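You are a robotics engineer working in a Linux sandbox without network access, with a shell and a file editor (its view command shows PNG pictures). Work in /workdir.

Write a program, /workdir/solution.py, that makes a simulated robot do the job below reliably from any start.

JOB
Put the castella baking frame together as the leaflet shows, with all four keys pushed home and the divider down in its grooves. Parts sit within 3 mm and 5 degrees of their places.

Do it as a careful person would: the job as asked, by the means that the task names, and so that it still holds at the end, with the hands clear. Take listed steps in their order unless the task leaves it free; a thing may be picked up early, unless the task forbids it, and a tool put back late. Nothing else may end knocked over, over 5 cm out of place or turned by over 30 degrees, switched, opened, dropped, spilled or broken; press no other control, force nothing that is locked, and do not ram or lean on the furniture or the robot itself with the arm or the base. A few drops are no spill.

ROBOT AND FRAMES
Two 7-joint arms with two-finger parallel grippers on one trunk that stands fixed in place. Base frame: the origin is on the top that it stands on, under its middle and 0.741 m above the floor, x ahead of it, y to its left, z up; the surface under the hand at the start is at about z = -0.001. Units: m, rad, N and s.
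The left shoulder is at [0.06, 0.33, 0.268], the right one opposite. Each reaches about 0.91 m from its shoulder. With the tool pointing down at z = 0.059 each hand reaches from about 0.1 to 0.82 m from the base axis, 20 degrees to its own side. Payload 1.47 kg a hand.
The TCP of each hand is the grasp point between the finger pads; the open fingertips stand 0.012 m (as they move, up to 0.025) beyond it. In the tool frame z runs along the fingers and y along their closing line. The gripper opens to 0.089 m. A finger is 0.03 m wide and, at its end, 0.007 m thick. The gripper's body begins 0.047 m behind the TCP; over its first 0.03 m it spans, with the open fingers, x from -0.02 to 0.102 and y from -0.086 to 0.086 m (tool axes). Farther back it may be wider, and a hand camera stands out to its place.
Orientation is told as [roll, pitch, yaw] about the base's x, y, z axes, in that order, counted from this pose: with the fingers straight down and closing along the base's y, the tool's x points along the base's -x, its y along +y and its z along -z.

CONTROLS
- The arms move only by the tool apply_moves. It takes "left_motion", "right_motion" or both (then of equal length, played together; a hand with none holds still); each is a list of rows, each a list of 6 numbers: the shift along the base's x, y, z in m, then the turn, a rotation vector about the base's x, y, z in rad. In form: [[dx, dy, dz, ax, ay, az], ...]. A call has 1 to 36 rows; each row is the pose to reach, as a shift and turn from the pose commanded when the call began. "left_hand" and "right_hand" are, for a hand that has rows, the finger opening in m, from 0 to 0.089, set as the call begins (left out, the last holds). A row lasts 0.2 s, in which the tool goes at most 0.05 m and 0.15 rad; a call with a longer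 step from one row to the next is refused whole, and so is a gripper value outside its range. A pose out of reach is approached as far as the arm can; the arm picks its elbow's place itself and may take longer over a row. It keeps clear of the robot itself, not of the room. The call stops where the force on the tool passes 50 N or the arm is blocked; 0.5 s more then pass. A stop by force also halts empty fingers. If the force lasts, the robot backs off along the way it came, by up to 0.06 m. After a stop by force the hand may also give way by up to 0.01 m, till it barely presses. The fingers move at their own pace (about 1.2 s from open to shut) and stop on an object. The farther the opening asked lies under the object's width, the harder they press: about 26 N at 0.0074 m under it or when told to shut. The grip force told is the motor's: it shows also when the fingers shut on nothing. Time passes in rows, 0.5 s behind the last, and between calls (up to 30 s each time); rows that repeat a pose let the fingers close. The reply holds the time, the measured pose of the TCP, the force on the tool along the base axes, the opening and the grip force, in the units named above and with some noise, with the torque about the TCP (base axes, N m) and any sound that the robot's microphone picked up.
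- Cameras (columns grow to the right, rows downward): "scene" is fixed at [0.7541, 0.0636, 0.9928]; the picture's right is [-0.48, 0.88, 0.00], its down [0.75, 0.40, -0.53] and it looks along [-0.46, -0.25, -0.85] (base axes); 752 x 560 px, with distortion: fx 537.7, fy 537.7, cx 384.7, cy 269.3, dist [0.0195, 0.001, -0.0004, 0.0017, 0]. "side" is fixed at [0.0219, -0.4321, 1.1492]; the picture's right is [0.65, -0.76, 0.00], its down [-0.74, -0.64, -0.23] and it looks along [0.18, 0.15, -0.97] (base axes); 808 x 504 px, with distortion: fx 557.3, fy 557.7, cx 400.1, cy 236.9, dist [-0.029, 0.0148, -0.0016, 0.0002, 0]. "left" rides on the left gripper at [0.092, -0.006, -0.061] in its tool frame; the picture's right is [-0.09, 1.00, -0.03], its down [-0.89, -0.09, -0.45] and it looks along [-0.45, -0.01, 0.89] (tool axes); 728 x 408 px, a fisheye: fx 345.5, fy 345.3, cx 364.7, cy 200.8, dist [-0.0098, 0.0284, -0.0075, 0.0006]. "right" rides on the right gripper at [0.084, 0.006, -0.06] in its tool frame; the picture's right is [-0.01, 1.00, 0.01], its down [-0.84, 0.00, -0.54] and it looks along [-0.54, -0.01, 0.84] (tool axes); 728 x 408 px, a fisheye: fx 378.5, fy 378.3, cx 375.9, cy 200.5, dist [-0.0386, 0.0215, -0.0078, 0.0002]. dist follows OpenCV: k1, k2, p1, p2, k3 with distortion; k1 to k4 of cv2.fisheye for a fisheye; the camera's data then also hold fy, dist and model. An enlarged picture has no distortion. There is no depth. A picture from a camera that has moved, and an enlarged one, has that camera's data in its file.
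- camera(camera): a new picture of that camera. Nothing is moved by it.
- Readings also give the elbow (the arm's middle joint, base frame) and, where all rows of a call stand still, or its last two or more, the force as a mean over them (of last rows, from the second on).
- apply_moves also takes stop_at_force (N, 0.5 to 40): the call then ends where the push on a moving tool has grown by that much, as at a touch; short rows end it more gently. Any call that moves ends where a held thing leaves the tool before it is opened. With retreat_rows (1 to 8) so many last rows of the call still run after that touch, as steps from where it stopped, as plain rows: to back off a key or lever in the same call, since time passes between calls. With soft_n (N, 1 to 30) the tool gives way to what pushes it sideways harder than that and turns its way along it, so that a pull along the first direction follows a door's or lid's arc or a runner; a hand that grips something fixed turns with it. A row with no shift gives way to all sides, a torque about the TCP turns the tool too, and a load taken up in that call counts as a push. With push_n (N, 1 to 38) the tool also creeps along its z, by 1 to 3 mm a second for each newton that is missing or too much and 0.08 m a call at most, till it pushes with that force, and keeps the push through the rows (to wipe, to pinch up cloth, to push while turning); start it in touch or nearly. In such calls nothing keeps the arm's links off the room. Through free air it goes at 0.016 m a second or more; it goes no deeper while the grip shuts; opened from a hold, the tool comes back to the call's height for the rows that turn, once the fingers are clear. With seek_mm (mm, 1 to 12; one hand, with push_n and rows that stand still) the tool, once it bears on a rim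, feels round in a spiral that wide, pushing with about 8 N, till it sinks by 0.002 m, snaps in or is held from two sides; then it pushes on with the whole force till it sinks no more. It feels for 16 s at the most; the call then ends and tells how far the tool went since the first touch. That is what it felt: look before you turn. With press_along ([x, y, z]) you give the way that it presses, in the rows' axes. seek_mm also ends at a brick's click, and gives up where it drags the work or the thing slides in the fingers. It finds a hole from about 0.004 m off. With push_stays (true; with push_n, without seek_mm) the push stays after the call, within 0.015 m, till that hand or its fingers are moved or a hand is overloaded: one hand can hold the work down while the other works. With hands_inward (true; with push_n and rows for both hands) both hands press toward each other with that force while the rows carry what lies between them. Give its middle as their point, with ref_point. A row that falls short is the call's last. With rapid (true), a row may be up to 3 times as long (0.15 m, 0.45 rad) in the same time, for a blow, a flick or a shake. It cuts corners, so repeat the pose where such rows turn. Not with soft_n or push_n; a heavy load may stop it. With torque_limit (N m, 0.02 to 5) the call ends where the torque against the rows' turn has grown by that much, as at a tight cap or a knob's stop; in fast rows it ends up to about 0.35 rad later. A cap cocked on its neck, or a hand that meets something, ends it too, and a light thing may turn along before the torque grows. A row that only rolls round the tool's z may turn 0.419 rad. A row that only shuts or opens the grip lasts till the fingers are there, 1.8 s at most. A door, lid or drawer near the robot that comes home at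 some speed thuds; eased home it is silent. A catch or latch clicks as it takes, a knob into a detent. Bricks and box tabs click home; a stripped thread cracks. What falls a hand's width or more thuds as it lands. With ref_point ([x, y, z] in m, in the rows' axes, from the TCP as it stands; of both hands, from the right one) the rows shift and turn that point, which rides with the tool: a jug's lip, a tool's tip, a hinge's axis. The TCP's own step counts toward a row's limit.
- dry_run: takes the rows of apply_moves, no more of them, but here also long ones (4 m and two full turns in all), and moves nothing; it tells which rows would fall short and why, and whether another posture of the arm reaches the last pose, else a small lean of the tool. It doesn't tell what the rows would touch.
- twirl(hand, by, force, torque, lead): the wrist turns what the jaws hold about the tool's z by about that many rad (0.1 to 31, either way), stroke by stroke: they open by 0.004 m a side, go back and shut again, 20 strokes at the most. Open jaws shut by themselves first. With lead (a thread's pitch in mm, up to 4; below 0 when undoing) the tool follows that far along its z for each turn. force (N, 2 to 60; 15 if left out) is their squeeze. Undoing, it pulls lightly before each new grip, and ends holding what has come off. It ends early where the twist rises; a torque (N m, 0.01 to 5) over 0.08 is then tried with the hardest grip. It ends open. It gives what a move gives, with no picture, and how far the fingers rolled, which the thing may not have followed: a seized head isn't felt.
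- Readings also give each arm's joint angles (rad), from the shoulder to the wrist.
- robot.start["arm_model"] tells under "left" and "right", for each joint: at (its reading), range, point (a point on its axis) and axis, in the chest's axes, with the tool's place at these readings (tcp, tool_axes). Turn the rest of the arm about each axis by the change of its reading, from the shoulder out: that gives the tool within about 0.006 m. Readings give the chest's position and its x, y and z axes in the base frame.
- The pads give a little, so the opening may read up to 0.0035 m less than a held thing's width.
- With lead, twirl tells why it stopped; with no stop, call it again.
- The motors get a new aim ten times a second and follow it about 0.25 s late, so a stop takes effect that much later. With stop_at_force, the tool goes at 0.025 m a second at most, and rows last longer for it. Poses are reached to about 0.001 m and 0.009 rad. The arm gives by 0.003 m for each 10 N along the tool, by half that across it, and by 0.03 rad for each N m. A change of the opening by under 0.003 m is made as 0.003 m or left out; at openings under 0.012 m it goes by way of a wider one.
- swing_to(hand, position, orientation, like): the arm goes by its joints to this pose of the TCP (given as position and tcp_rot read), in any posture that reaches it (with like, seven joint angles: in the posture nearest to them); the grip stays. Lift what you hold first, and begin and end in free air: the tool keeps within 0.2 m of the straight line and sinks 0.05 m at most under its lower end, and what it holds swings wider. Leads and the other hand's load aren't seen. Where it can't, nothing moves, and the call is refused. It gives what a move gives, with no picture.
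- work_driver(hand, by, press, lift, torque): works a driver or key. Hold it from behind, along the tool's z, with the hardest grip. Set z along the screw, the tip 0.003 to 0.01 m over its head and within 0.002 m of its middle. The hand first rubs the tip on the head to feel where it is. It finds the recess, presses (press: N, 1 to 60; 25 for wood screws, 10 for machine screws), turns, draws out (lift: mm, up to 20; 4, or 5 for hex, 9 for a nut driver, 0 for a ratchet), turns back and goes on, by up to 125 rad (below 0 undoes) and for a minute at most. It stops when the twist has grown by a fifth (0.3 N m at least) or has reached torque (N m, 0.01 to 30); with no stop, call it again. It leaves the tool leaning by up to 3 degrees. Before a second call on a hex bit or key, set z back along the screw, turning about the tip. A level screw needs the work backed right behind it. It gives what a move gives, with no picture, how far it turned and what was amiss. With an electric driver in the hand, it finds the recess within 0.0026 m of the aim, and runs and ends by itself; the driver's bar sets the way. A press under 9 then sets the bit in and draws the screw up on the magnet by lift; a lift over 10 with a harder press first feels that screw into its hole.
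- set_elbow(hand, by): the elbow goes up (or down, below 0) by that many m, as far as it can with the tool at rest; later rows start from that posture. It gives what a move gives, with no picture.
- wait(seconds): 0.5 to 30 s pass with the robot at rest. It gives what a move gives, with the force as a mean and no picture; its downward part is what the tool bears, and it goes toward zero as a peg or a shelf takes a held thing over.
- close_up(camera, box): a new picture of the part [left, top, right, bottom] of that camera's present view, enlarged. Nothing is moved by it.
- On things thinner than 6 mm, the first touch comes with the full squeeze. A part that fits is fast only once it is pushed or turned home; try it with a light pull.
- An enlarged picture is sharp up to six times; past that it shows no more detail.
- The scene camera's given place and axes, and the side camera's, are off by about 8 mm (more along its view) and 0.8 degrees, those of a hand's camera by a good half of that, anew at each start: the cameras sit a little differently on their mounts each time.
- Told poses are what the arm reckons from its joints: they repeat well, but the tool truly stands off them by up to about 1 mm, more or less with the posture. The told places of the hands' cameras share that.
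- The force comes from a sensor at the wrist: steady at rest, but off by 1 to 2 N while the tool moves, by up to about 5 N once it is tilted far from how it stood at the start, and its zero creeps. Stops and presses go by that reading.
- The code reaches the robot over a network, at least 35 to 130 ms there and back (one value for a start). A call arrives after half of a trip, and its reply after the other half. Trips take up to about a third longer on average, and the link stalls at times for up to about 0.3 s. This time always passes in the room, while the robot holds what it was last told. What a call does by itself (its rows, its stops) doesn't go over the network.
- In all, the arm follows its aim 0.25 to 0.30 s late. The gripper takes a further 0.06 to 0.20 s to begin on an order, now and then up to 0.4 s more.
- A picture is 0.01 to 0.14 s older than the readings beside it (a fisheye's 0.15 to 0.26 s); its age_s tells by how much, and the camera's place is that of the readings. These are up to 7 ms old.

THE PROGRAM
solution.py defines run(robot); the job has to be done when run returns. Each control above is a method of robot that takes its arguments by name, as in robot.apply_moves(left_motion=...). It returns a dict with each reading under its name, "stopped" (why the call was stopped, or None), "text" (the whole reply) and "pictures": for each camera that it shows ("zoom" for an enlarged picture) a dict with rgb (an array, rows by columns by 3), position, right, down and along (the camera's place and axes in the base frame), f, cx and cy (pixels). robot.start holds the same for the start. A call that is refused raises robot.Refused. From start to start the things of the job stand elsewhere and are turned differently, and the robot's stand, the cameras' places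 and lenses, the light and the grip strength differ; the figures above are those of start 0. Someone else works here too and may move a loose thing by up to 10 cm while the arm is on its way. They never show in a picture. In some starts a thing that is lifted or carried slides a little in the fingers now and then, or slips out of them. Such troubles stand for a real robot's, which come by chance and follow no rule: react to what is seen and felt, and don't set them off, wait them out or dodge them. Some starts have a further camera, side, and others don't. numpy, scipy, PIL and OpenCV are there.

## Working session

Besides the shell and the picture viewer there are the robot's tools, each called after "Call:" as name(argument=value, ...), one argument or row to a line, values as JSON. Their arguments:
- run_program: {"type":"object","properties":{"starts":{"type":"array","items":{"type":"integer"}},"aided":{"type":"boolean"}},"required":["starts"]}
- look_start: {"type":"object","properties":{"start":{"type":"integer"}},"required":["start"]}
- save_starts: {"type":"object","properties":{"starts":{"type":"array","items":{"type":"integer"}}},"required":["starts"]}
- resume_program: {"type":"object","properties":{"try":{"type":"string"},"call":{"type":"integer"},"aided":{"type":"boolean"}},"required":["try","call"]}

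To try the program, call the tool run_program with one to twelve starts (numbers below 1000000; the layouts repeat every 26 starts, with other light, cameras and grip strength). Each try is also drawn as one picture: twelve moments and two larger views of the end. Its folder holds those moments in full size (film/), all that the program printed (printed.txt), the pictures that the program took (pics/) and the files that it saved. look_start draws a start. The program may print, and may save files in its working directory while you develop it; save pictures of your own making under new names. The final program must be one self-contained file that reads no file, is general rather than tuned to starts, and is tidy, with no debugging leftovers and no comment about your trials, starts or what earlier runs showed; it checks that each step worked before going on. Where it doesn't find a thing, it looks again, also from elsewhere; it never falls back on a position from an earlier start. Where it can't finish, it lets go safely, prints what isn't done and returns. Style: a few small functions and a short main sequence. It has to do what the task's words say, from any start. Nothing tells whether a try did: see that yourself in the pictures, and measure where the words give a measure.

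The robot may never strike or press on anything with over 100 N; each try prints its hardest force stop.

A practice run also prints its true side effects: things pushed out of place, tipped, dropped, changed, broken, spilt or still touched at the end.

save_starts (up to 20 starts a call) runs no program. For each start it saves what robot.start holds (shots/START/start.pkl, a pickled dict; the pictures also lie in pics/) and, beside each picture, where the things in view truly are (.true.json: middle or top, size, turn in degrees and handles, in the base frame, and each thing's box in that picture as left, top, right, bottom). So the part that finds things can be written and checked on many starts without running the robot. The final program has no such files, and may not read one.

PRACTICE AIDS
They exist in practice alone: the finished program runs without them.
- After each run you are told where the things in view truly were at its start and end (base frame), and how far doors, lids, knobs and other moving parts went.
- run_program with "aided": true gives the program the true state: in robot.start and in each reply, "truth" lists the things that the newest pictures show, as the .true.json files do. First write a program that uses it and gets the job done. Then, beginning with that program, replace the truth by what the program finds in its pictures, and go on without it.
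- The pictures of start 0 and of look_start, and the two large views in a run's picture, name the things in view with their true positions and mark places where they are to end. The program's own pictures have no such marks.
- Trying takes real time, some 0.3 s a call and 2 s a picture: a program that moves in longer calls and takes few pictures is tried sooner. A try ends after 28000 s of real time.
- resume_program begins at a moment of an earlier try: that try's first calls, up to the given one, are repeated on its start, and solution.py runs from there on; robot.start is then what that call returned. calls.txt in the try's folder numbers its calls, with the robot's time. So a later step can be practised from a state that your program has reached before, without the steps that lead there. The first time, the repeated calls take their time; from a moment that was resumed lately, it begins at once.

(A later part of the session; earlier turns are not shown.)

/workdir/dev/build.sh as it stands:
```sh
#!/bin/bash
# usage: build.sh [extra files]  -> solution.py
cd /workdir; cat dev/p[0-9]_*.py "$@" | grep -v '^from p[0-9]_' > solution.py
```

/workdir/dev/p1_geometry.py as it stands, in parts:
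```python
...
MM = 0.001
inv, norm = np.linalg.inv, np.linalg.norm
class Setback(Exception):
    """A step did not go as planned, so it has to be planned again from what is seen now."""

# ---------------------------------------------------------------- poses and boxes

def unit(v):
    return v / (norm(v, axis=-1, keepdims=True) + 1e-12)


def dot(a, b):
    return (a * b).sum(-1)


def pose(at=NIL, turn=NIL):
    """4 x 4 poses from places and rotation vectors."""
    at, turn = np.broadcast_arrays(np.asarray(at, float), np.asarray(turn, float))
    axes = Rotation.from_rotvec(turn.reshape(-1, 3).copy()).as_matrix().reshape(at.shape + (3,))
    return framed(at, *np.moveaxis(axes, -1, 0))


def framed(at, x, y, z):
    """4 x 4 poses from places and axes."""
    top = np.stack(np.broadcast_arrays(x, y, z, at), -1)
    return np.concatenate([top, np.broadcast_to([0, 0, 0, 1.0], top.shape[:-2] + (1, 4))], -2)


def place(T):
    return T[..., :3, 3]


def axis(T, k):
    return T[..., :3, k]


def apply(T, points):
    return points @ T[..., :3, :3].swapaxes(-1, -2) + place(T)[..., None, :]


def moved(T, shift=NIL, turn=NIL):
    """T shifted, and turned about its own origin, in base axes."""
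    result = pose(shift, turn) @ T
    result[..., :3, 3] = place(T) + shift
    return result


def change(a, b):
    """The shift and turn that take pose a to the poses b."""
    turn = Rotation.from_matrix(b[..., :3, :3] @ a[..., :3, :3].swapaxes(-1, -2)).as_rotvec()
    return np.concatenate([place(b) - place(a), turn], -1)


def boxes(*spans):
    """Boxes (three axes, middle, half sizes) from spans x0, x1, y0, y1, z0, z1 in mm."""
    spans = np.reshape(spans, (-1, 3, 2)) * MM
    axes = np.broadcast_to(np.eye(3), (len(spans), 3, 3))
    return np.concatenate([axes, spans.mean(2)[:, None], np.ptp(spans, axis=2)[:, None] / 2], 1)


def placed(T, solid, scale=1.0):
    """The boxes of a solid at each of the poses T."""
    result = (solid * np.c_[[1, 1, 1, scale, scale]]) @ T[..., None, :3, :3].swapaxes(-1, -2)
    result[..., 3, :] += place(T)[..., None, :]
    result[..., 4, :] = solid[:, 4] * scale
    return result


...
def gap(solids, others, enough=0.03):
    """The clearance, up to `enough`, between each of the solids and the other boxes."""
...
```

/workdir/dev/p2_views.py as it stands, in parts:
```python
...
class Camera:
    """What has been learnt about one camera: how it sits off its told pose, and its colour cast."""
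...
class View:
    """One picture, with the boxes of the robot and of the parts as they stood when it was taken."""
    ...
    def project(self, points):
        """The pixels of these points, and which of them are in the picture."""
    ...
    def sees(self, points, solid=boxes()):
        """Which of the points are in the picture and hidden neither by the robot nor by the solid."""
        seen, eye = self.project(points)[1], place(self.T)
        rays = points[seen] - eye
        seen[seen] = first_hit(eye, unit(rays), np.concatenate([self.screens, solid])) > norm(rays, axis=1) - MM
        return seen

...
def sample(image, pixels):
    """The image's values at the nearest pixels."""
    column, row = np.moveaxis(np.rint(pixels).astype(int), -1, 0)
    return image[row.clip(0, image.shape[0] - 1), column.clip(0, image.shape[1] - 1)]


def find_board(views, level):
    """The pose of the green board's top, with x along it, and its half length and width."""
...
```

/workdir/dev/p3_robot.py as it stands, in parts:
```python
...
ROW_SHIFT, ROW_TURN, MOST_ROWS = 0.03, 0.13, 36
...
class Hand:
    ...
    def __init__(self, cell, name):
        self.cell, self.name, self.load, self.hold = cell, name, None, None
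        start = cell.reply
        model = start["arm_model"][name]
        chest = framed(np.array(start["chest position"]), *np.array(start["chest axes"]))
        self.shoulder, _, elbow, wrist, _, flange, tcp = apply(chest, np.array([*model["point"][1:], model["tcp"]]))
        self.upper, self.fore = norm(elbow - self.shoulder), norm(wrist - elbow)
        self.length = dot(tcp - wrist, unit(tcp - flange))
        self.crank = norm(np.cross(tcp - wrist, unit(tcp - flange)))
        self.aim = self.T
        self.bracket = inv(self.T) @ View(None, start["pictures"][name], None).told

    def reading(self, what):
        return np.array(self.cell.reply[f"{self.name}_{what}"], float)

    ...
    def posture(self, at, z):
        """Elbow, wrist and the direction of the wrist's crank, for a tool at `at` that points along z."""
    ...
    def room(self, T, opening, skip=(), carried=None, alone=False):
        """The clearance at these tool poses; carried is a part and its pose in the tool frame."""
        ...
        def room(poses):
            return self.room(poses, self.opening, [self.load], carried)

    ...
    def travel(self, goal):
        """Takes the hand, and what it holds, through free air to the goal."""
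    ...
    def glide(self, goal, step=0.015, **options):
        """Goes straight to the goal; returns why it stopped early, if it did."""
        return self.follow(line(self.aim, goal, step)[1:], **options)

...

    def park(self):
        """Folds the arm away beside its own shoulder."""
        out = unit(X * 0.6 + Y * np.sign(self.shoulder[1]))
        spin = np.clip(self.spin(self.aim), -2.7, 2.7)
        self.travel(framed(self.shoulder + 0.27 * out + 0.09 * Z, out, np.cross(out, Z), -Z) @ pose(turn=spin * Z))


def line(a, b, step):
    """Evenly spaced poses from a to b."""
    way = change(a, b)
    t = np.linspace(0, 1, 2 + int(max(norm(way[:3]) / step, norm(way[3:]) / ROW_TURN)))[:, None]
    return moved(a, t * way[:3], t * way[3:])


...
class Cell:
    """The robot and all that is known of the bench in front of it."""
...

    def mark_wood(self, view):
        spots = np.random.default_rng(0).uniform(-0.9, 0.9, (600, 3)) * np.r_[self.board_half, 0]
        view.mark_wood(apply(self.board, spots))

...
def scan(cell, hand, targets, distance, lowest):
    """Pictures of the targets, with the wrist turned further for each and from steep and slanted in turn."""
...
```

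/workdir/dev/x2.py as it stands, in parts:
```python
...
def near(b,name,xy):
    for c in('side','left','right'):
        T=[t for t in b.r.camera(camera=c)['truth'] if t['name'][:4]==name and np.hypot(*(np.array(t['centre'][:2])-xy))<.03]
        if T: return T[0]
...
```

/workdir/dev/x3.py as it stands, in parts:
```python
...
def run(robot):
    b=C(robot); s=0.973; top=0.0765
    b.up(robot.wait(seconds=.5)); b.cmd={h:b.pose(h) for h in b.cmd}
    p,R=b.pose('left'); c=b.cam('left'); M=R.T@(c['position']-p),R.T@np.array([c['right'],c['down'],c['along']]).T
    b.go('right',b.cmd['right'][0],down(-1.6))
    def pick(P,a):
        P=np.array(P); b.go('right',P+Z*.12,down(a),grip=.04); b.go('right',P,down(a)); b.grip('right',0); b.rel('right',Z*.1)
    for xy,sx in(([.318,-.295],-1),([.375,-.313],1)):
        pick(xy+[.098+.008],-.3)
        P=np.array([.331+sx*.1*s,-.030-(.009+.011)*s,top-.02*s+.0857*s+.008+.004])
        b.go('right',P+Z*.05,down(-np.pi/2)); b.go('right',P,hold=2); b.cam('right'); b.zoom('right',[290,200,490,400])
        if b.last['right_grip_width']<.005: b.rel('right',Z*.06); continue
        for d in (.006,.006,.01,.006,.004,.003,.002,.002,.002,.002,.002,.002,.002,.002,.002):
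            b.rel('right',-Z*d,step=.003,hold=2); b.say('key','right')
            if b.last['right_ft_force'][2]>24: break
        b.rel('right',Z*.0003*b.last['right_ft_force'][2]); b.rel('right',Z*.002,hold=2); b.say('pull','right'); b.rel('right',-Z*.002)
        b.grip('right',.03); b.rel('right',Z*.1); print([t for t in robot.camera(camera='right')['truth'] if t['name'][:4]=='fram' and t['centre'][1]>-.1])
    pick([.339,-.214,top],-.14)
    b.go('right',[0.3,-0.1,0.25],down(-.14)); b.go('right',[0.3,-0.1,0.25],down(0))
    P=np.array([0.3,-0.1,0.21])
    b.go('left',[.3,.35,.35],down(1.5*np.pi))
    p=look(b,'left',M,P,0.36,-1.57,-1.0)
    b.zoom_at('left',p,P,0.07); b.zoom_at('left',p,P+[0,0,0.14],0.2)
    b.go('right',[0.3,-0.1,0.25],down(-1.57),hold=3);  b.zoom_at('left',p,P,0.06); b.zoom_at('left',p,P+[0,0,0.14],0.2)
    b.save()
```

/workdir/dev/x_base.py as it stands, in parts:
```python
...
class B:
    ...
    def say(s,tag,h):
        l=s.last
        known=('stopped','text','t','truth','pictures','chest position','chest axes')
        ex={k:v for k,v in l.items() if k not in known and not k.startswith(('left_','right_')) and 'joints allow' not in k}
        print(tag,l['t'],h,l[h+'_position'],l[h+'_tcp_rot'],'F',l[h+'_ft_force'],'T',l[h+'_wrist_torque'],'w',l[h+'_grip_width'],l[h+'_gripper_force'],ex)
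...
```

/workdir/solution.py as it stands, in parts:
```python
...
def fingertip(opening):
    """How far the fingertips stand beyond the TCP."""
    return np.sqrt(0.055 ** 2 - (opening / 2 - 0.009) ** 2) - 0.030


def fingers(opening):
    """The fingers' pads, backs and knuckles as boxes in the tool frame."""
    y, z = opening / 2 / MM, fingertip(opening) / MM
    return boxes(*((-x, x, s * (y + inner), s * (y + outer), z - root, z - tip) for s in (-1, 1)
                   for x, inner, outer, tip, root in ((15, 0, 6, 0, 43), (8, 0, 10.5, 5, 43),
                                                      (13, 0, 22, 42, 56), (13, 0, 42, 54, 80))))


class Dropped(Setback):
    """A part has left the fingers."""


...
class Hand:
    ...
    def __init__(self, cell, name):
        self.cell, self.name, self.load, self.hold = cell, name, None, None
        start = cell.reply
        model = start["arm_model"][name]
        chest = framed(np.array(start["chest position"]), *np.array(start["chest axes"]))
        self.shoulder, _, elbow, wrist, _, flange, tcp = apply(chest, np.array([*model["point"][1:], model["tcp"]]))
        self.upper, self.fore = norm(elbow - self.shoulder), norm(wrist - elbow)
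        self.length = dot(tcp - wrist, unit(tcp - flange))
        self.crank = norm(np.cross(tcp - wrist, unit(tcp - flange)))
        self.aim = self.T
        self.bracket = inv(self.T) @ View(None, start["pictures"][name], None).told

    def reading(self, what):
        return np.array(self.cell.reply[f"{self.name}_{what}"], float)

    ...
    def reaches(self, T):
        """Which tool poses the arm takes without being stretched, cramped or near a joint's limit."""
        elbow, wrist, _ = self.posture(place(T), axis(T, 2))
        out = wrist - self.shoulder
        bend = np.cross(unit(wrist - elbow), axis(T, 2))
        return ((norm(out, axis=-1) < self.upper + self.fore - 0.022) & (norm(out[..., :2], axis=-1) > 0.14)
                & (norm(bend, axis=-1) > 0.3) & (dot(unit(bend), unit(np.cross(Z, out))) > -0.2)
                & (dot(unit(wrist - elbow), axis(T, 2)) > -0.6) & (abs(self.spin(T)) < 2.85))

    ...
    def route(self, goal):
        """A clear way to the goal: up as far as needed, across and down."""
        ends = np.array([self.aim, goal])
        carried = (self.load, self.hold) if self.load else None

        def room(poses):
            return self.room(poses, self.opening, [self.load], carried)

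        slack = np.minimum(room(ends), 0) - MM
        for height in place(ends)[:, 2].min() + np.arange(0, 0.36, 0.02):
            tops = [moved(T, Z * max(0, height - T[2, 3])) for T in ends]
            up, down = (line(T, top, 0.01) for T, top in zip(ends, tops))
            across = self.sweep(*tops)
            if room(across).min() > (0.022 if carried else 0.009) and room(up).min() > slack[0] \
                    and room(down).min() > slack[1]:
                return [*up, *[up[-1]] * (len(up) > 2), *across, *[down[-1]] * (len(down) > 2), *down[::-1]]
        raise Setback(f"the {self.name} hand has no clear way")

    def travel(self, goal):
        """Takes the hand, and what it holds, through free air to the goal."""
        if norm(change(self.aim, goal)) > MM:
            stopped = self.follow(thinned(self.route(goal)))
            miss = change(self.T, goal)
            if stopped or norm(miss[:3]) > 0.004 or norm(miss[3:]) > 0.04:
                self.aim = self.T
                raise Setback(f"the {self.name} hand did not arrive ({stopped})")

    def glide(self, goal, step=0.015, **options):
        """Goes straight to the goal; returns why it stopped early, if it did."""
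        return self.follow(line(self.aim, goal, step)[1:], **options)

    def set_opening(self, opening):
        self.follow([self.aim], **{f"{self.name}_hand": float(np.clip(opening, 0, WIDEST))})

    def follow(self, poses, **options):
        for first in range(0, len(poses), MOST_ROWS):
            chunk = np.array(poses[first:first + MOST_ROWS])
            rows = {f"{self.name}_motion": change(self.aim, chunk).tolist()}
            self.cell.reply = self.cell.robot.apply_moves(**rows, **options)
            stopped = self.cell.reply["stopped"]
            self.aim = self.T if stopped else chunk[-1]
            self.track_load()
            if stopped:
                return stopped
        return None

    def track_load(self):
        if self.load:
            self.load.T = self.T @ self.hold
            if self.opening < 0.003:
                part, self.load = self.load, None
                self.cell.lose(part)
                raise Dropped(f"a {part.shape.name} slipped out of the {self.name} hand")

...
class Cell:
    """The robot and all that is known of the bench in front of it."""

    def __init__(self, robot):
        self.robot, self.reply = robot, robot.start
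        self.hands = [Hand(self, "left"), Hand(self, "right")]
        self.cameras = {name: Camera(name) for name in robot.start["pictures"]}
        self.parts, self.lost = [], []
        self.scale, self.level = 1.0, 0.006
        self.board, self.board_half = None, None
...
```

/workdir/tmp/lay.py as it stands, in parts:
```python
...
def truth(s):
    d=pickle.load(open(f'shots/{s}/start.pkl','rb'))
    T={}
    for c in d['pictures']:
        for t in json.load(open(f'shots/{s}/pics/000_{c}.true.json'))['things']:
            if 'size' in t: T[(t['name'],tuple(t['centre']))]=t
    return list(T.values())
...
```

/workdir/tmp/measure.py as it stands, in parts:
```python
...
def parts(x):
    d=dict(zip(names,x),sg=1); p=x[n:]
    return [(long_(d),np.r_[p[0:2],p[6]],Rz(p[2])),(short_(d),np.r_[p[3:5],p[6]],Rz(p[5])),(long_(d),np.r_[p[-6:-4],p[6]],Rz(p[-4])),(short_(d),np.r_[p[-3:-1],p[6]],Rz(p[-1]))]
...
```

```bash
cd /workdir; python - <<'E'
import re
p='dev/p2_views.py'; s=open(p).read()
s+='''

def print_beside(board, views):
    """How much black print on a pale ground the pictures show along the board's +y edge."""
    along, up = np.random.default_rng(0).uniform(0, 1, (2, 3000))
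    points = apply(board, np.c_[0.36 * along - 0.18, 0.205 + 0.11 * up, 0.03 + 0.19 * up])
    marks = []
    for view in views:
        grey, patch = np.log(view.rgb[..., 1] + 8), np.ones((9, 9))
        ink = (cv2.morphologyEx(grey, cv2.MORPH_BLACKHAT, patch) > 0.25) & (cv2.dilate(grey, patch) > np.percentile(grey, 60))
        marks.append(sample(ink, view.project(points[view.sees(points)])[0]))
    return np.concatenate(marks + [[0]]).mean()
'''
open(p,'w').write(s)
p='dev/p3_robot.py'; s=open(p).read()
a=s.index('    def park(self):'); b=s.index('def line(a, b, step)')
s=s[:a]+'''    def upright(self, heading, radius):
        """The pose high above the bench at this place around the shoulder, with the wrist as it is."""
        out = np.array([np.cos(heading), np.sin(heading), 0])
        spin = np.clip(self.spin(self.aim), -2.7, 2.7)
        return framed(self.shoulder + radius * out + 0.1 * Z, out, np.cross(out, Z), -Z) @ pose(turn=spin * Z)

    def straighten(self):
        """Brings an elbow that has swivelled aside back to the top, where the model has it."""
        if abs(self.reading("joint angles")[2]) > 0.25:
            x, y, _ = place(self.aim) - self.shoulder
            goal = self.upright(np.arctan2(y, x), np.clip(np.hypot(x, y), 0.27, 0.55))
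            self.glide(moved(self.aim, Z * max(0, goal[2, 3] - self.aim[2, 3])), ROW_SHIFT)
            like = [self.sense * np.arctan2(y, x), 0, 0, 1.7, 0, 1.5, self.sense * float(self.spin(goal))]
            angles = Rotation.from_matrix((goal @ pose(turn=np.pi * Y))[:3, :3]).as_euler("xyz")
            self.cell.reply = self.cell.robot.swing_to(hand=self.name, position=place(goal).tolist(),
                                                       orientation=angles.tolist(), like=like)
            self.aim = self.T

    def park(self):
        """Folds the arm away beside its own shoulder."""
        spots = np.array([self.upright(np.sign(self.shoulder[1]) * a, 0.27) for a in np.arange(1, -0.6, -0.2)])
        self.travel(spots[np.argmax(self.room(spots, self.opening, [self.load]))])
        self.straighten()


'''+s[b:]
s=s.replace('''        self.aim = self.T
        self.bracket''','''        self.sense = model["axis"][0][2]
        self.aim = self.T
        self.bracket''')
s=s.replace('''    def mark_wood(self, view):''','''    def find_bench(self, views):
        """Finds the board, and keeps the room of the leaflet beside it and of the wall behind that."""
        board, self.board_half = find_board(views, self.level)
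        self.board = max((board, moved(board, turn=np.pi * Z)), key=lambda T: print_beside(T, views))
        leaflet = placed(self.board @ pose(0.178 * Y, -0.52 * X), boxes((-260, 260, 0, 60, -20, 305)))
        wall = placed(self.board, boxes((-360, -140, 380, 600, 0, 1500), (-360, 250, 520, 600, 0, 1500)))
        self.furniture = np.concatenate([leaflet, wall])
        for view in views:
            self.mark_wood(view)

    def mark_wood(self, view):''')
open(p,'w').write(s)
E
cat > dev/x4.py <<'E'
import pickle
def run(robot):
    cell=Cell(robot); log=[]; truth={}
    cam=robot.camera
    def picture(n):
        r=cam(camera=n); p=r['pictures'][n]
        for t in r.get('truth',[]):
            if 'size' in t: truth[(t['name'],tuple(t['centre']))]=t
        log.append((n,p,{k:v for k,v in cell.reply.items() if k not in('pictures','truth')}))
        for h in cell.hands:
            if h.name==n: out.append('%s%d/%.1f'%(n[0],norm(h.posture(place(h.T),axis(h.T,2))[0]-h.reading('elbow'))/MM,h.reading('joint angles')[2]))
        return cell.view(n,p)
    cell.picture=picture; out=[]
    V=[cell.view(n,p) for n,p in robot.start['pictures'].items()]
    cell.find_bench(V)
    try:
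        for h in cell.hands: h.straighten()
        cell.hands[1].park()
        for h in cell.hands:
            T=apply(cell.board,np.linspace(-.36,.36,5)[:,None]*X+Z*.04)
            V+=scan(cell,h,T,.34,.28); h.park()
        for n in('scene','side'):
            if n in cell.cameras: V.append(cell.picture(n))
        cell.find_bench(V)
        c=min((t['centre'] for t in truth.values() if t['name'] in('long frame side','short frame end')),key=lambda c:np.hypot(c[0]-.42,c[1]))
        for h in cell.hands:
            scan(cell,h,[np.array(c)]*4,.2,.14); h.park()
    finally:
        print(*out)
        pickle.dump((robot.start,log,list(truth.values())),open('log.pkl','wb'))
E
dev/build.sh dev/x4.py
```

```text
(no output)
```

Call:
run_program(
  starts=[1,6,0],
  aided=true,
)

```text
start 1: the program ran to its end; ended at 133 s after 53 calls; force stops 0; side effects: none; picture: runs/010_start1/film.png
truly, at the start (base frame, m): long frame side middle [0.539, -0.056, 0.045], turned -160.0 degrees; short frame end middle [0.327, -0.065, 0.045], turned -8.0 degrees; long frame side middle [0.904, -0.153, 0.045], turned -9.0 degrees; loaf divider middle [0.282, -0.075, 0.045], turned 162.0 degrees; frame key middle [0.2, -0.142, 0.059], turned 2.0 degrees; frame key middle [0.203, -0.085, 0.059], turned 15.0 degrees; short frame end middle [0.734, -0.07, 0.045], turned -17.0 degrees; frame key middle [0.188, -0.03, 0.059], turned 15.0 degrees; frame key middle [0.172, 0.025, 0.059], turned 15.0 degrees; leaflet middle [0.527, -0.336, 0.133], turned 178.0 degrees; key holder middle [0.196, -0.061, 0.035], turned 15.0 degrees; green prep board middle [0.537, -0.056, 0.006], turned 178.0 degrees
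truly, at the end (base frame, m): long frame side middle [0.539, -0.056, 0.045], turned -160.0 degrees; short frame end middle [0.327, -0.065, 0.045], turned -8.0 degrees; long frame side middle [0.904, -0.153, 0.045], turned -9.0 degrees; loaf divider middle [0.282, -0.075, 0.045], turned 162.0 degrees; frame key middle [0.2, -0.142, 0.059], turned 2.0 degrees; frame key middle [0.203, -0.085, 0.059], turned 15.0 degrees; short frame end middle [0.734, -0.07, 0.045], turned -17.0 degrees; frame key middle [0.188, -0.03, 0.059], turned 15.0 degrees; frame key middle [0.172, 0.025, 0.059], turned 15.0 degrees; leaflet middle [0.527, -0.336, 0.133], turned 178.0 degrees; open biscuit bag middle [0.21, -0.703, 0.121], turned -78.0 degrees; bag sealer power button middle [0.487, -0.735, 0.14], slid to -0.0 (shut 0.0, open 0.004)
truly, parts that move: bag sealer power button slides from 0 (shut) to 4 (open) mm: -0 at the start, -0 to -0 on the way, -0 at the end
l5/-0.0 l15/-0.3 l0/-0.4 l15/-0.4 l7/-0.2 r3/0.1 r0/-0.0 r8/-0.1 r5/0.1 r111/0.5 l185/1.8 l93/2.2 l16/2.3 l28/2.3 r17/0.7 r16/0.5 r21/-0.1 r15/-0.1

start 6: the program crashed; ended at 12 s after 5 calls; force stops 0; side effects: none; picture: runs/010_start6/film.png
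truly, at the start (base frame, m): long frame side middle [0.474, 0.322, 0.04], turned -174.0 degrees; short frame end middle [0.55, 0.232, 0.04], turned 135.0 degrees; long frame side middle [0.144, 0.157, 0.04], turned -125.0 degrees; loaf divider middle [0.706, 0.264, 0.04], turned 15.0 degrees; frame key middle [0.752, 0.39, 0.055], turned -171.0 degrees; frame key middle [0.762, 0.33, 0.055], turned -171.0 degrees; short frame end middle [0.326, 0.129, 0.04], turned 125.0 degrees; frame key middle [0.772, 0.269, 0.055], turned -171.0 degrees; frame key middle [0.781, 0.209, 0.055], turned -176.0 degrees; leaflet middle [0.385, 0.448, 0.125], turned 15.0 degrees; green prep board middle [0.458, 0.177, -0.001], turned 15.0 degrees
truly, at the end (base frame, m): long frame side middle [0.474, 0.322, 0.04], turned -174.0 degrees; short frame end middle [0.55, 0.232, 0.04], turned 135.0 degrees; long frame side middle [0.144, 0.157, 0.04], turned -125.0 degrees; loaf divider middle [0.706, 0.264, 0.04], turned 15.0 degrees; frame key middle [0.752, 0.39, 0.055], turned -171.0 degrees; frame key middle [0.762, 0.33, 0.055], turned -171.0 degrees; short frame end middle [0.326, 0.129, 0.04], turned 125.0 degrees; frame key middle [0.772, 0.269, 0.055], turned -171.0 degrees; frame key middle [0.781, 0.209, 0.055], turned -176.0 degrees; leaflet middle [0.385, 0.448, 0.125], turned 15.0 degrees; green prep board middle [0.458, 0.177, -0.001], turned 15.0 degrees

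Traceback (most recent call last):
  File "solution.py", line 674, in run
    V+=scan(cell,h,T,.34,.28); h.park()
       ~~~~^^^^^^^^^^^^^^^^^^
  File "solution.py", line 651, in scan
    hand.travel(viewpoint(hand, target, distance, dislike, lowest))
                ~~~~~~~~~^^^^^^^^^^^^^^^^^^^^^^^^^^^^^^^^^^^^^^^^^
  File "solution.py", line 641, in viewpoint
    raise Setback(f"the {hand.name} camera finds no place to look from")
<run_path>.Setback: the left camera finds no place to look from

start 0: the program ran to its end; ended at 138 s after 52 calls; force stops 0; side effects: none; picture: runs/010_start0/film.png
truly, at the start (base frame, m): long frame side middle [0.353, -0.108, 0.045], turned -5.0 degrees; short frame end middle [0.318, -0.405, 0.045], turned 75.0 degrees; long frame side middle [0.423, 0.081, 0.045], turned -61.0 degrees; loaf divider middle [0.298, -0.482, 0.045], turned 95.0 degrees; frame key middle [0.233, -0.57, 0.059], turned -91.0 degrees; frame key middle [0.291, -0.571, 0.059], turned -91.0 degrees; short frame end middle [0.361, -0.283, 0.045], turned 112.0 degrees; frame key middle [0.35, -0.572, 0.059], turned -91.0 degrees; frame key middle [0.409, -0.573, 0.059], turned -91.0 degrees; key holder middle [0.317, -0.571, 0.034], turned -91.0 degrees; green prep board middle [0.338, -0.206, 0.005], turned -96.0 degrees
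truly, at the end (base frame, m): long frame side middle [0.353, -0.108, 0.045], turned -5.0 degrees; short frame end middle [0.318, -0.405, 0.045], turned 75.0 degrees; long frame side middle [0.423, 0.081, 0.045], turned -61.0 degrees; loaf divider middle [0.298, -0.482, 0.045], turned 95.0 degrees; frame key middle [0.233, -0.57, 0.059], turned -91.0 degrees; frame key middle [0.291, -0.571, 0.059], turned -91.0 degrees; short frame end middle [0.361, -0.283, 0.045], turned 112.0 degrees; frame key middle [0.35, -0.572, 0.059], turned -91.0 degrees; frame key middle [0.409, -0.573, 0.059], turned -91.0 degrees; key holder middle [0.317, -0.571, 0.034], turned -91.0 degrees
l7/-0.4 l6/0.2 l10/0.3 l15/0.2 l3/0.1 r195/1.5 r56/1.6 r168/0.5 r80/0.2 r68/-0.8 l143/1.9 l77/2.2 l105/2.3 l95/1.9 r65/0.7 r31/0.5 r7/0.2 r14/0.2
```

```bash
cd /workdir; grep -n swing -B1 runs/010_start1/calls.txt | head; cat > dev/p3_robot.py <<'E'
from p2_views import *


# ---------------------------------------------------------------- the robot and the bench

WIDEST = 0.089
ROW_TURN, MOST_ROWS = 0.1, 36
PALM = boxes((-24, 24, -46, 46, -85, -47), (-38, 38, -48, 48, -205, -85), (20, 104, -22, 22, -115, -47),
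             (-68, -30, -18, 18, -127, -81))
TRUNK = boxes((-110, 55, -65, 65, 0, 135), (-75, 25, -40, 40, 0, 1200))
DOWN = pose(turn=np.pi * Y)


def fingertip(opening):
    """How far the fingertips stand beyond the TCP."""
    return np.sqrt(0.055 ** 2 - (opening / 2 - 0.009) ** 2) - 0.030


def fingers(opening):
    """The fingers' pads, backs and knuckles as boxes in the tool frame."""
    y, z = opening / 2 / MM, fingertip(opening) / MM
    pieces = (15, 6, 0, 43), (8, 10.5, 5, 43), (13, 22, 42, 56), (13, 42, 54, 80)
    return boxes(*((-x, x, s * y, s * (y + thick), z - root, z - tip) for x, thick, tip, root in pieces for s in (-1, 1)))


class Dropped(Setback):
    """A part has left the fingers."""


class Part:
    def __init__(self, shape, T, resting=True):
        self.shape, self.T, self.resting = shape, T, resting


class Arm:
    """The joints and links of one arm, which always works with its elbow up."""

    def __init__(self, start, name, tool):
        model = start["arm_model"][name]
        chest = framed(np.array(start["chest position"]), *np.array(start["chest axes"]))
        self.points, self.axes = apply(chest, np.array(model["point"])), unit(np.array(model["axis"]) @ chest[:3, :3].T)
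        self.zero, self.tool, self.sense = np.array(model["at"]), tool, np.sign(self.axes[0, 2])
        self.shoulder, _, elbow, wrist, _, flange = self.points[1:]
        self.upper, self.fore = norm(elbow - self.shoulder), norm(wrist - elbow)
        self.kinks = np.arccos(abs(dot(self.axes[[2, 4]], unit(np.array([elbow - self.shoulder, wrist - elbow])))))
        self.length = dot(place(tool) - wrist, axis(tool, 2))
        heel = place(tool) - self.length * axis(tool, 2)
        self.crank = norm(heel - wrist)
        self.column = placed(pose(self.shoulder), boxes((-65, 65, -65, 65, -270, -60)))
        self.limbs = {}
        for joint, a, b, across, half in ((5, wrist, heel, self.axes[5], (0.048, 0.053, 0.053)),
                                          (3, elbow, wrist, self.axes[3], (0.043, 0.078, 0.058)),
                                          (2, self.shoulder, elbow, self.axes[3], (0.055, 0.09, 0.06))):
            x = unit(b - a)
            self.limbs[joint] = np.array([[x, across, np.cross(x, across), (a + b) / 2, X * norm(b - a) / 2 + half]])

    def joints(self, T):
        """The joint angles at these tool poses."""
        z = axis(T, 2)
        wrist = heel = place(T) - self.length * z - self.shoulder
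        for _ in range(8):
            out, span = unit(wrist * [1, 1, 0]), norm(wrist, axis=-1).clip(0.06, self.upper + self.fore - 1e-6)
            slope = np.arctan2(dot(wrist, out), wrist[..., 2])
            upper = slope - self.kinks[0] - np.arccos((self.upper ** 2 + span ** 2 - self.fore ** 2) / (2 * self.upper * span))
            fore = slope + self.kinks[1] + np.arccos((self.fore ** 2 + span ** 2 - self.upper ** 2) / (2 * self.fore * span))
            forearm = out * np.sin(fore)[..., None] + Z * np.cos(fore)[..., None]
            hinge = unit(np.cross(forearm, z))
            crank = np.cross(z, hinge)
            wrist = heel - self.crank * crank
        across = np.cross(Z, out)
        return np.stack([self.sense * np.arctan2(out[..., 1], out[..., 0]), upper, 0 * upper, fore - upper,
                         self.sense * np.arctan2(dot(np.cross(across, hinge), forearm), dot(across, hinge)),
                         np.arccos(dot(forearm, z).clip(-1, 1)),
                         self.sense * np.arctan2(-dot(crank, axis(T, 1)), dot(crank, axis(T, 0)))], -1)

    def links(self, angles):
        """How each link has moved, at these joint angles, from where it was at the start."""
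        turns = pose(self.points, (angles - self.zero)[..., None] * self.axes) @ pose(-self.points)
        return list(itertools.accumulate(np.moveaxis(turns, -3, 0), np.matmul))

    def reaches(self, T):
        """Which tool poses the arm takes without being stretched, cramped or near a joint's limit."""
        angles = self.joints(T)
        return ((angles > [-2.2, -1.2, -1, 0.85, -1.9, 0.35, -2.95]) & (angles < [2.2, 1.6, 1, 2.9, 1.9, 2.2, 2.95])).all(-1)

    def body(self, T, angles, opening):
        """The boxes of fingers, gripper and arm."""
        links = self.links(angles)
        return np.concatenate([placed(T, np.concatenate([fingers(opening), PALM]))]
                              + [placed(links[joint], limb) for joint, limb in self.limbs.items()], -3)


class Hand(Arm):
    """One arm's readings and moves."""

    def __init__(self, cell, name):
        self.cell, self.name, self.load, self.hold = cell, name, None, None
        super().__init__(cell.reply, name, self.T)
        self.aim = self.T
        self.bracket = inv(self.T) @ View(None, cell.reply["pictures"][name], None).told

    def reading(self, what):
        return np.array(self.cell.reply[f"{self.name}_{what}"], float)

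    @property
    def T(self):
        return pose(self.reading("position"), Rotation.from_euler("xyz", self.reading("tcp_rot")).as_rotvec()) @ DOWN

    @property
    def angles(self):
        return self.reading("joint angles")

    @property
    def opening(self):
        return float(self.reading("grip_width"))

    @property
    def other(self):
        return next(hand for hand in self.cell.hands if hand is not self)

    def standing(self):
        return self.body(self.T, self.angles, self.opening)

    def room(self, T, opening, obstacles, carried=None, angles=None):
        """The clearance at these tool poses; carried are boxes in the tool frame."""
        body = self.body(T, self.joints(T) if angles is None else angles, opening)
        others = np.concatenate([obstacles, self.cell.furniture, TRUNK, self.other.column])
        room = np.minimum(gap(body, np.concatenate([others, self.cell.ground])), gap(body[..., :-3, :, :], self.column))
        if carried is not None:
            room = np.minimum(room, gap(placed(T, carried), np.concatenate([others, self.column])))
        return room

    def present_room(self, T, angles=None):
        """The clearance at these tool poses for the hand and its load, with all else as it stands."""
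        cell = self.cell
        obstacles = np.concatenate([cell.bulk(p for p in cell.parts if p is not self.load), self.other.standing()])
        carried = placed(self.hold, self.load.shape.bulk, cell.scale) if self.load else None
        return self.room(T, self.opening, obstacles, carried, angles)

    def route(self, goal):
        """The poses to swing through on a clear way: up as far as needed, across, and down to the goal."""
        ends = np.array([self.aim, goal])
        slack = np.minimum(self.present_room(ends), 0) - 1.5 * MM
        for height, tuck in itertools.product(place(ends)[:, 2].min() + np.arange(0, 0.4, 0.02), (0, 0.3, 0.6)):
            tops = np.array([moved(T, Z * max(0, height - T[2, 3])) for T in ends])
            first, last = self.joints(tops)
            middle = (first + last) / 2 + tuck * np.array([0, -1, 0, 1, 0, 0, 0])
            stops = [first, middle, last] if tuck or abs(last[0] - first[0]) > 1.1 else [first, last]
            angles = np.concatenate([np.linspace(a, b, 32 // (len(stops) - 1)) for a, b in zip(stops, stops[1:])])
            room = self.present_room(self.links(angles)[-1] @ self.tool, angles)
            needed = np.minimum(0.02 if self.load else 0.012, max(0.004, min(room[0], room[-1]) - MM))
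            if (room.min() > needed and (self.reaches(tops) | (place(ends)[:, 2] >= height)).all()
                    and all(self.present_room(line(*pair, 0.01)).min() > least for *pair, least in zip(ends, tops, slack))):
                return [tops[0], *(self.links(angles)[-1] @ self.tool for angles in stops[1:-1]), tops[1]]
        raise Setback(f"the {self.name} hand has no clear way")

    def travel(self, goal):
        """Takes the hand, and what it holds, through free air to the goal."""
        top, *swings = self.route(goal)
        for move, T in [(self.glide, top), *((self.swing, T) for T in swings), (self.glide, goal)]:
            if norm(change(self.aim, T)) > 0.2 * MM and (move(T) or not near(self.T, T, 0.005, 0.05)):
                self.aim = self.T
                raise Setback(f"the {self.name} hand did not arrive ({self.cell.reply['stopped']})")

    def swing(self, goal):
        orientation = Rotation.from_matrix((goal @ DOWN)[:3, :3]).as_euler("xyz")
        return self.order(self.cell.robot.swing_to, goal, hand=self.name, position=place(goal).tolist(),
                          orientation=orientation.tolist(), like=self.joints(goal).tolist())

    def glide(self, goal, step=0.025, **options):
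        """Goes straight to the goal; returns why it stopped early, if it did."""
        step = max(step, norm(place(goal) - place(self.aim)) / (MOST_ROWS - 1))
        options[f"{self.name}_motion"] = change(self.aim, line(self.aim, goal, step)[1:]).tolist()
        return self.order(self.cell.robot.apply_moves, goal, **options)

    def set_opening(self, opening):
        self.glide(self.aim, **{f"{self.name}_hand": float(np.clip(opening, 0, WIDEST))})

    def order(self, control, goal, **arguments):
        try:
            self.cell.reply = control(**arguments)
        except self.cell.robot.Refused as refusal:
            raise Setback(f"a move of the {self.name} hand was refused ({refusal})") from None
        stopped = self.cell.reply["stopped"]
        self.aim = self.T if stopped else goal
        if self.load:
            self.load.T = self.T @ self.hold
            if self.opening < 0.003 or "left the tool" in str(stopped):
                part, self.load = self.load, None
                self.cell.parts.remove(part)
                raise Dropped(f"a {part.shape.name} slipped out of the {self.name} hand")
        return stopped

    def park(self):
        """Folds the arm away beside its own shoulder."""
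        out = axis(pose(turn=Z * np.sign(self.shoulder[1]) * np.arange(1, -0.6, -0.2)[:, None]), 0)
        spin = pose(turn=Z * self.sense * np.clip(self.angles[6], -2.2, 2.2))
        spots = framed(self.shoulder + 0.29 * out + 0.1 * Z, out, np.cross(out, Z), -Z) @ spin
        self.travel(spots[np.argmax(self.present_room(spots))])


class Cell:
    """The robot and all that is known of the bench in front of it."""

    def __init__(self, robot):
        self.robot, self.reply = robot, robot.start
        self.hands = [Hand(self, "left"), Hand(self, "right")]
        self.cameras = {name: Camera(name) for name in robot.start["pictures"]}
        self.parts = []
        self.scale, self.level = 1.0, 0.006
        self.board, self.board_half, self.furniture = None, None, None

    def find_bench(self, views):
        """Finds the board, and sets room aside for the leaflet beside it and for the wall behind that."""
        board, self.board_half = find_board(views, self.level)
        self.board = max((board, moved(board, turn=np.pi * Z)), key=lambda T: print_beside(T, views))
        shoulders = apply(inv(self.board), np.array([hand.shoulder for hand in self.hands])) / MM
        post = max([380] + [y + 145 for x, y, _ in shoulders if x < 0])
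        wall = placed(self.board, boxes((-360, -140, post, 600, 0, 1500), (-360, 250, 520, 600, 0, 1500)))
        leaflet = placed(self.board @ pose(0.178 * Y, -0.52 * X), boxes((-260, 260, 0, 60, -20, 305)))
        self.furniture = np.concatenate([leaflet, wall])
        for view in views:
            self.mark_wood(view)

    @property
    def ground(self):
        x, y = self.board_half / MM
        return placed(moved(self.board, Z * (self.level - self.board[2, 3])),
                      boxes((-x, x, -y, y, -50, 0), (-3000, 3000, -3000, 3000, -500, -11.5)))

    def on_board(self, points, margin=0.0):
        return (abs(apply(inv(self.board), points)[..., :2]) < self.board_half - margin).all(-1)

    def bulk(self, parts):
        return np.concatenate([boxes()] + [placed(p.T, p.shape.bulk, self.scale) for p in parts])

    def solid(self, parts):
        return np.concatenate([boxes()] + [placed(p.T, p.shape.solid, self.scale) for p in parts])

    def of(self, shape):
        return [part for part in self.parts if part.shape is shape]

    def view(self, name, picture):
        screens = [TRUNK]
        for hand in self.hands:
            screens += [hand.column, placed(hand.T, fingers(hand.opening)) if hand.name == name else hand.standing()]
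        view = View(self.cameras[name], picture, np.concatenate(screens))
        if self.board is not None:
            self.mark_wood(view)
        return view

    def mark_wood(self, view):
        spots = np.random.default_rng(0).uniform(-0.9, 0.9, (600, 3)) * np.r_[self.board_half, 0]
        view.mark_wood(apply(self.board, spots))

    def picture(self, name):
        return self.view(name, self.robot.camera(camera=name)["pictures"][name])


def go_and_see(hand, target, distance, dislike, lowest=0.0):
    """Takes a picture of the target from the free place that dislike(joint angles, camera poses) rates lowest."""
    slants, headings, rolls, far = np.meshgrid(np.radians([0, 15, 30, 45, 60]), np.radians(np.arange(0, 360, 22.5)),
                                               np.radians(np.arange(0, 360, 22.5)), [1, 1.25, 1.6, 2.1])
    turns = [pose(turn=a.reshape(-1, 1) * k) for a, k in ((headings, Z), (np.pi + slants, Y), (rolls, Z))]
    eyes = pose(target) @ turns[0] @ turns[1] @ turns[2] @ pose(-Z * distance * far.reshape(-1, 1))
    tools = eyes @ inv(hand.bracket)
    lean = np.arccos(-tools[:, 2, 2].clip(-1, 1))
    usable = hand.reaches(tools) & (lean < 0.8) & (tools[:, 2, 3] > lowest)
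    cost = dislike(hand.joints(tools[usable]), eyes[usable]) + (0.6 * lean + 1.5 * far.ravel())[usable]
    tools = tools[usable][np.argsort(cost)]
    for first in range(0, len(tools), 40):
        batch = tools[first:first + 40]
        for tool in batch[hand.present_room(batch) > 0.022][:1]:
            if attempt(hand.route, tool):
                hand.travel(tool)
                return [hand.cell.picture(hand.name)]
    return []


def scan(hand, targets, distance, lowest):
    """Pictures of the targets, with the wrist turned further for each, from steep and from slanted in turn."""
    views, spins = [], np.linspace(2.4, -2.4, len(targets)) * (1 if hand.angles[6] > 0 else -1)
    for target, spin, slant in zip(targets, spins, itertools.cycle((0.0, 0.7))):
        def dislike(angles, eyes):
            return abs(angles[:, 6] - spin) + 1.5 * abs(np.arccos(-eyes[:, 2, 2].clip(-1, 1)) - slant)

        views += go_and_see(hand, target, distance, dislike, lowest)
    return views
E
python - <<'E'
p='/workdir/dev/p1_geometry.py'; s=open(p).read()
s=s.replace('''def boxes(*spans):''','''def near(a, b, shift, turn):
    way = change(a, b)
    return (norm(way[..., :3], axis=-1) < shift) & (norm(way[..., 3:], axis=-1) < turn)


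def line(a, b, step, turn=0.1):
    """Evenly spaced poses from a to b."""
    way = change(a, b)
    t = np.linspace(0, 1, 2 + int(max(norm(way[:3]) / step, norm(way[3:]) / turn)))[:, None]
    return moved(a, t * way[:3], t * way[3:])


def boxes(*spans):''')
s=s.replace('''# ---------------------------------------------------------------- poses and boxes
''','''def attempt(step, *arguments):
    """The step's result, or None where it meets a setback."""
    try:
        return step(*arguments)
    except Setback:
        return None


# ---------------------------------------------------------------- poses and boxes
''')
open(p,'w').write(s)
p='/workdir/dev/p3_robot.py'; s=open(p).read()
s=s.replace("ROW_TURN, MOST_ROWS = 0.1, 36","MOST_ROWS = 36"); open(p,'w').write(s)
E
cat > dev/x4.py <<'E'
import pickle,time
def run(robot):
    cell=Cell(robot); log=[]; truth={}; t0=time.time()
    cam=robot.camera
    def picture(n):
        r=cam(camera=n); p=r['pictures'][n]
        for t in r.get('truth',[]):
            if 'size' in t: truth[(t['name'],tuple(t['centre']))]=t
        log.append((n,p,{k:v for k,v in cell.reply.items() if k not in('pictures','truth')}))
        for h in cell.hands:
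            if h.name==n: out.append('%s%.2f'%(n[0],abs(h.joints(h.T)-h.angles).max()))
        return cell.view(n,p)
    cell.picture=picture; out=[]
    V=[cell.view(n,p) for n,p in robot.start['pictures'].items()]
    cell.find_bench(V)
    try:
        cell.hands[1].park()
        for h in cell.hands:
            T=apply(cell.board,np.linspace(-.36,.36,5)[:,None]*X+Z*.04)
            V+=scan(h,T,.34,.28); h.park()
        for n in('scene','side'):
            if n in cell.cameras: V.append(cell.picture(n))
        cell.find_bench(V)
        c=min((t['centre'] for t in truth.values() if t['name'] in('long frame side','short frame end')),key=lambda c:np.hypot(c[0]-.42,c[1]))
        for h in cell.hands:
            scan(h,[np.array(c)]*4,.2,.14); h.park()
    finally:
        print(*out,time.time()-t0,time.process_time())
        pickle.dump((robot.start,log,list(truth.values())),open('log.pkl','wb'))
E
dev/build.sh dev/x4.py; cat > tmp/t1.py <<'E'
import sys,pickle; sys.path[:0]=['dev','tmp']
from p3_robot import *
class R: pass
r=R(); r.start=pickle.load(open('shots/0/start.pkl','rb')); cell=Cell(r)
rng=np.random.default_rng(0)
for h in cell.hands:
    print(h.angles,h.joints(h.T).round(3))
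    q=rng.uniform([-2.2, -1.2, 0, 0.85, -1.9, 0.35, -2.95],[2.2, 1.6, 0, 2.9, 1.9, 2.2, 2.95],(20000,7))
    T=h.links(q)[-1]@h.tool; ok=(T[:,2,2]<-.6)&(T[:,2,3]>0)&(T[:,2,3]<.45)&h.reaches(T); T=T[ok]
    e=norm(place(h.links(h.joints(T))[-1]@h.tool)-place(T),axis=1); print(len(T),np.percentile(e,[50,90,97,99,100]))
    print(q[ok][e>.01][:8].round(2))
    rr=np.arange(.1,.9,.01); T=pose(h.shoulder*[1,1,0]+rr[:,None]*X+.07*Z,Z*1.5)@DOWN; print(rr[h.reaches(T)][[0,-1]])
E
python tmp/t1.py
```

```text
1-1 1.6 s apply_moves
2:2 2.6 s swing_to
--
4-4 7.1 s apply_moves
5:5 8.5 s swing_to
--
17-17 36.9 s apply_moves
18:18 38.7 s swing_to
--
41-41 100.5 s apply_moves
[ 0.908 -0.094  0.038  1.691  0.003  1.545 -2.196] [ 0.949 -0.094 -0.     1.691 -0.     1.545 -2.191]
3129 [0.00028219 0.00045999 0.00085153 0.00335022 0.08965349]
[[ 0.77 -1.03  0.    2.78 -0.17  0.55 -1.97]
 [-0.89 -1.16  0.    2.8   0.19  0.78 -2.28]
 [-1.92 -1.17  0.    2.38  0.18  1.7  -0.4 ]
 [ 0.15 -1.04  0.    2.21  0.14  2.12  2.13]
 [-1.57 -1.19  0.    2.64  0.39  1.1  -1.94]
 [ 1.54 -1.12  0.    2.31  0.27  1.73 -0.5 ]
 [ 1.66 -1.17  0.    2.38 -0.2   1.76 -2.11]
 [-0.69 -0.94  0.    2.71 -0.22  0.48 -1.11]]
[0.29 0.7 ]
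[-1.503 -0.262 -0.042  2.149 -0.012  1.255  1.602] [-1.55  -0.261 -0.     2.149  0.     1.256  1.592]
3010 [0.00049095 0.00069718 0.00114116 0.00469213 0.11641327]
[[-1.68 -1.16  0.    2.43  0.25  2.12 -0.91]
 [-0.75 -1.14  0.    2.33  0.25  2.   -1.11]
 [-1.22 -1.08  0.    2.24 -0.18  2.03 -2.05]
 [-0.9  -1.19  0.    2.57 -0.12  0.99 -0.32]
 [ 2.19 -1.17  0.    2.73 -0.4   0.79 -0.75]
 [-1.96 -1.15  0.    2.42 -0.37  1.52  0.82]
 [ 1.42 -1.07  0.    2.73  0.18  0.72 -0.6 ]
 [-0.37 -0.91  0.    2.79 -0.18  0.49 -1.75]]
[0.29 0.7 ]
```

```bash
cd /workdir; python - <<'E'
p='/workdir/dev/p3_robot.py'; s=open(p).read()
s=s.replace('''        return ((angles > [-2.2, -1.2, -1, 0.85, -1.9, 0.35, -2.95]) & (angles < [2.2, 1.6, 1, 2.9, 1.9, 2.2, 2.95])).all(-1)
''','''        within = (angles > [-2.2, -0.85, -1, 0.75, -1.9, 0.35, -2.95]) & (angles < [2.2, 1.6, 1, 2.95, 1.9, 2.2, 2.95])
        heel = place(T) - self.length * axis(T, 2) - self.shoulder
        return within.all(-1) & (norm(heel[..., :2], axis=-1) > 0.19)
''')
open(p,'w').write(s)
E
dev/build.sh dev/x4.py
```

```text
(no output)
```

Call:
run_program(
  starts=[6,11,20],
  aided=true,
)

```text
start 6: the program crashed; ended at 9 s after 5 calls; force stops 0; side effects: none; picture: runs/011_start6/film.png
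truly, at the start (base frame, m): long frame side middle [0.474, 0.322, 0.04], turned -174.0 degrees; short frame end middle [0.55, 0.232, 0.04], turned 135.0 degrees; long frame side middle [0.144, 0.157, 0.04], turned -125.0 degrees; loaf divider middle [0.706, 0.264, 0.04], turned 15.0 degrees; frame key middle [0.752, 0.39, 0.055], turned -171.0 degrees; frame key middle [0.762, 0.33, 0.055], turned -171.0 degrees; short frame end middle [0.326, 0.129, 0.04], turned 125.0 degrees; frame key middle [0.772, 0.269, 0.055], turned -171.0 degrees; frame key middle [0.781, 0.209, 0.055], turned -176.0 degrees; leaflet middle [0.385, 0.448, 0.125], turned 15.0 degrees; green prep board middle [0.458, 0.177, -0.001], turned 15.0 degrees
truly, at the end (base frame, m): long frame side middle [0.474, 0.322, 0.04], turned -174.0 degrees; short frame end middle [0.55, 0.232, 0.04], turned 135.0 degrees; long frame side middle [0.144, 0.157, 0.04], turned -125.0 degrees; loaf divider middle [0.706, 0.264, 0.04], turned 15.0 degrees; frame key middle [0.752, 0.39, 0.055], turned -171.0 degrees; frame key middle [0.762, 0.33, 0.055], turned -171.0 degrees; short frame end middle [0.326, 0.129, 0.04], turned 125.0 degrees; frame key middle [0.772, 0.269, 0.055], turned -171.0 degrees; frame key middle [0.781, 0.209, 0.055], turned -176.0 degrees; leaflet middle [0.385, 0.448, 0.125], turned 15.0 degrees; green prep board middle [0.458, 0.177, -0.001], turned 15.0 degrees
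l0.02 10.652687549591064 1.253304124
Traceback (most recent call last):
  File "solution.py", line 665, in run
    V+=scan(h,T,.34,.28); h.park()
       ~~~~^^^^^^^^^^^^^
  File "solution.py", line 644, in scan
    views += go_and_see(hand, target, distance, dislike, lowest)
             ~~~~~~~~~~^^^^^^^^^^^^^^^^^^^^^^^^^^^^^^^^^^^^^^^^^
  File "solution.py", line 632, in go_and_see
    hand.travel(tool)
    ~~~~~~~~~~~^^^^^^
  File "solution.py", line 520, in travel
    raise Setback(f"the {self.name} hand did not arrive ({self.cell.reply['stopped']})")
<run_path>.Setback: the left hand did not arrive (stopped (left hand): the arm was blocked (forearm on something outside); the commanded pose is now the measured one)

start 11: the program ran to its end; ended at 70 s after 48 calls; force stops 0; side effects: none; picture: runs/011_start11/film.png
truly, at the start (base frame, m): long frame side middle [0.62, -0.166, 0.042], turned -114.0 degrees; short frame end middle [0.32, -0.124, 0.042], turned 3.0 degrees; long frame side middle [0.852, -0.242, 0.042], turned 97.0 degrees; loaf divider middle [0.272, -0.139, 0.042], turned -8.0 degrees; frame key middle [0.17, -0.199, 0.057], turned -10.0 degrees; frame key middle [0.164, -0.14, 0.057], turned -12.0 degrees; short frame end middle [0.573, -0.184, 0.042], turned -23.0 degrees; frame key middle [0.177, -0.08, 0.057], turned -12.0 degrees; frame key middle [0.19, -0.019, 0.057], turned -12.0 degrees; leaflet middle [0.48, -0.421, 0.127], turned 170.0 degrees; green prep board middle [0.531, -0.146, 0.0], turned 170.0 degrees; key holder middle [0.169, -0.113, 0.031], turned -12.0 degrees; bag sealer power button middle [0.383, -0.81, 0.134], slid to -0.0 (shut 0.0, open 0.004)
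truly, at the end (base frame, m): long frame side middle [0.62, -0.166, 0.042], turned -114.0 degrees; short frame end middle [0.32, -0.124, 0.042], turned 3.0 degrees; long frame side middle [0.852, -0.242, 0.042], turned 97.0 degrees; loaf divider middle [0.272, -0.139, 0.042], turned -8.0 degrees; frame key middle [0.17, -0.199, 0.057], turned -10.0 degrees; frame key middle [0.164, -0.14, 0.057], turned -12.0 degrees; short frame end middle [0.573, -0.184, 0.042], turned -23.0 degrees; frame key middle [0.177, -0.08, 0.057], turned -12.0 degrees; frame key middle [0.19, -0.019, 0.057], turned -12.0 degrees; leaflet middle [0.48, -0.421, 0.127], turned 170.0 degrees; open biscuit bag middle [0.154, -0.748, 0.116], turned 93.0 degrees; bag sealer power button middle [0.383, -0.81, 0.134], slid to -0.0 (shut 0.0, open 0.004)
truly, parts that move: bag sealer power button slides from 0 (shut) to 4 (open) mm: -0 at the start, -0 to -0 on the way, -0 at the end
l0.04 l0.03 l0.04 l0.01 l0.10 r0.02 r0.01 r0.02 r0.03 r0.00 l0.01 l0.00 l0.10 l0.06 r0.10 r0.04 r0.00 r0.01 89.02458095550537 4.175810453

start 20: the program ran to its end; ended at 81 s after 53 calls; force stops 0; side effects: none; picture: runs/011_start20/film.png
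truly, at the start (base frame, m): long frame side middle [0.402, -0.033, 0.042], turned 64.0 degrees; short frame end middle [0.359, -0.216, 0.042], turned 78.0 degrees; long frame side middle [0.364, 0.336, 0.042], turned 69.0 degrees; loaf divider middle [0.381, -0.258, 0.042], turned 74.0 degrees; frame key middle [0.475, -0.356, 0.056], turned 76.0 degrees; frame key middle [0.44, -0.329, 0.056], turned 82.0 degrees; short frame end middle [0.372, 0.196, 0.042], turned -85.0 degrees; frame key middle [0.367, -0.33, 0.056], turned 76.0 degrees; frame key middle [0.312, -0.317, 0.056], turned 76.0 degrees; key holder middle [0.397, -0.337, 0.032], turned 76.0 degrees; leaflet middle [0.614, 0.006, 0.131], turned -88.0 degrees; green prep board middle [0.334, -0.006, 0.004], turned -88.0 degrees
truly, at the end (base frame, m): long frame side middle [0.402, -0.033, 0.042], turned 64.0 degrees; short frame end middle [0.359, -0.216, 0.042], turned 78.0 degrees; long frame side middle [0.364, 0.336, 0.042], turned 69.0 degrees; loaf divider middle [0.381, -0.258, 0.042], turned 74.0 degrees; frame key middle [0.475, -0.356, 0.056], turned 76.0 degrees; frame key middle [0.44, -0.329, 0.056], turned 82.0 degrees; short frame end middle [0.372, 0.196, 0.042], turned -85.0 degrees; frame key middle [0.367, -0.33, 0.056], turned 76.0 degrees; frame key middle [0.312, -0.317, 0.056], turned 76.0 degrees; key holder middle [0.397, -0.337, 0.032], turned 76.0 degrees
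l0.00 l0.03 l0.02 l0.01 l0.02 r0.04 r0.07 r0.01 r0.00 r0.03 l0.01 l0.11 l0.14 l0.04 r0.01 r0.06 r0.00 r0.03 100.36515688896179 4.393314643
```

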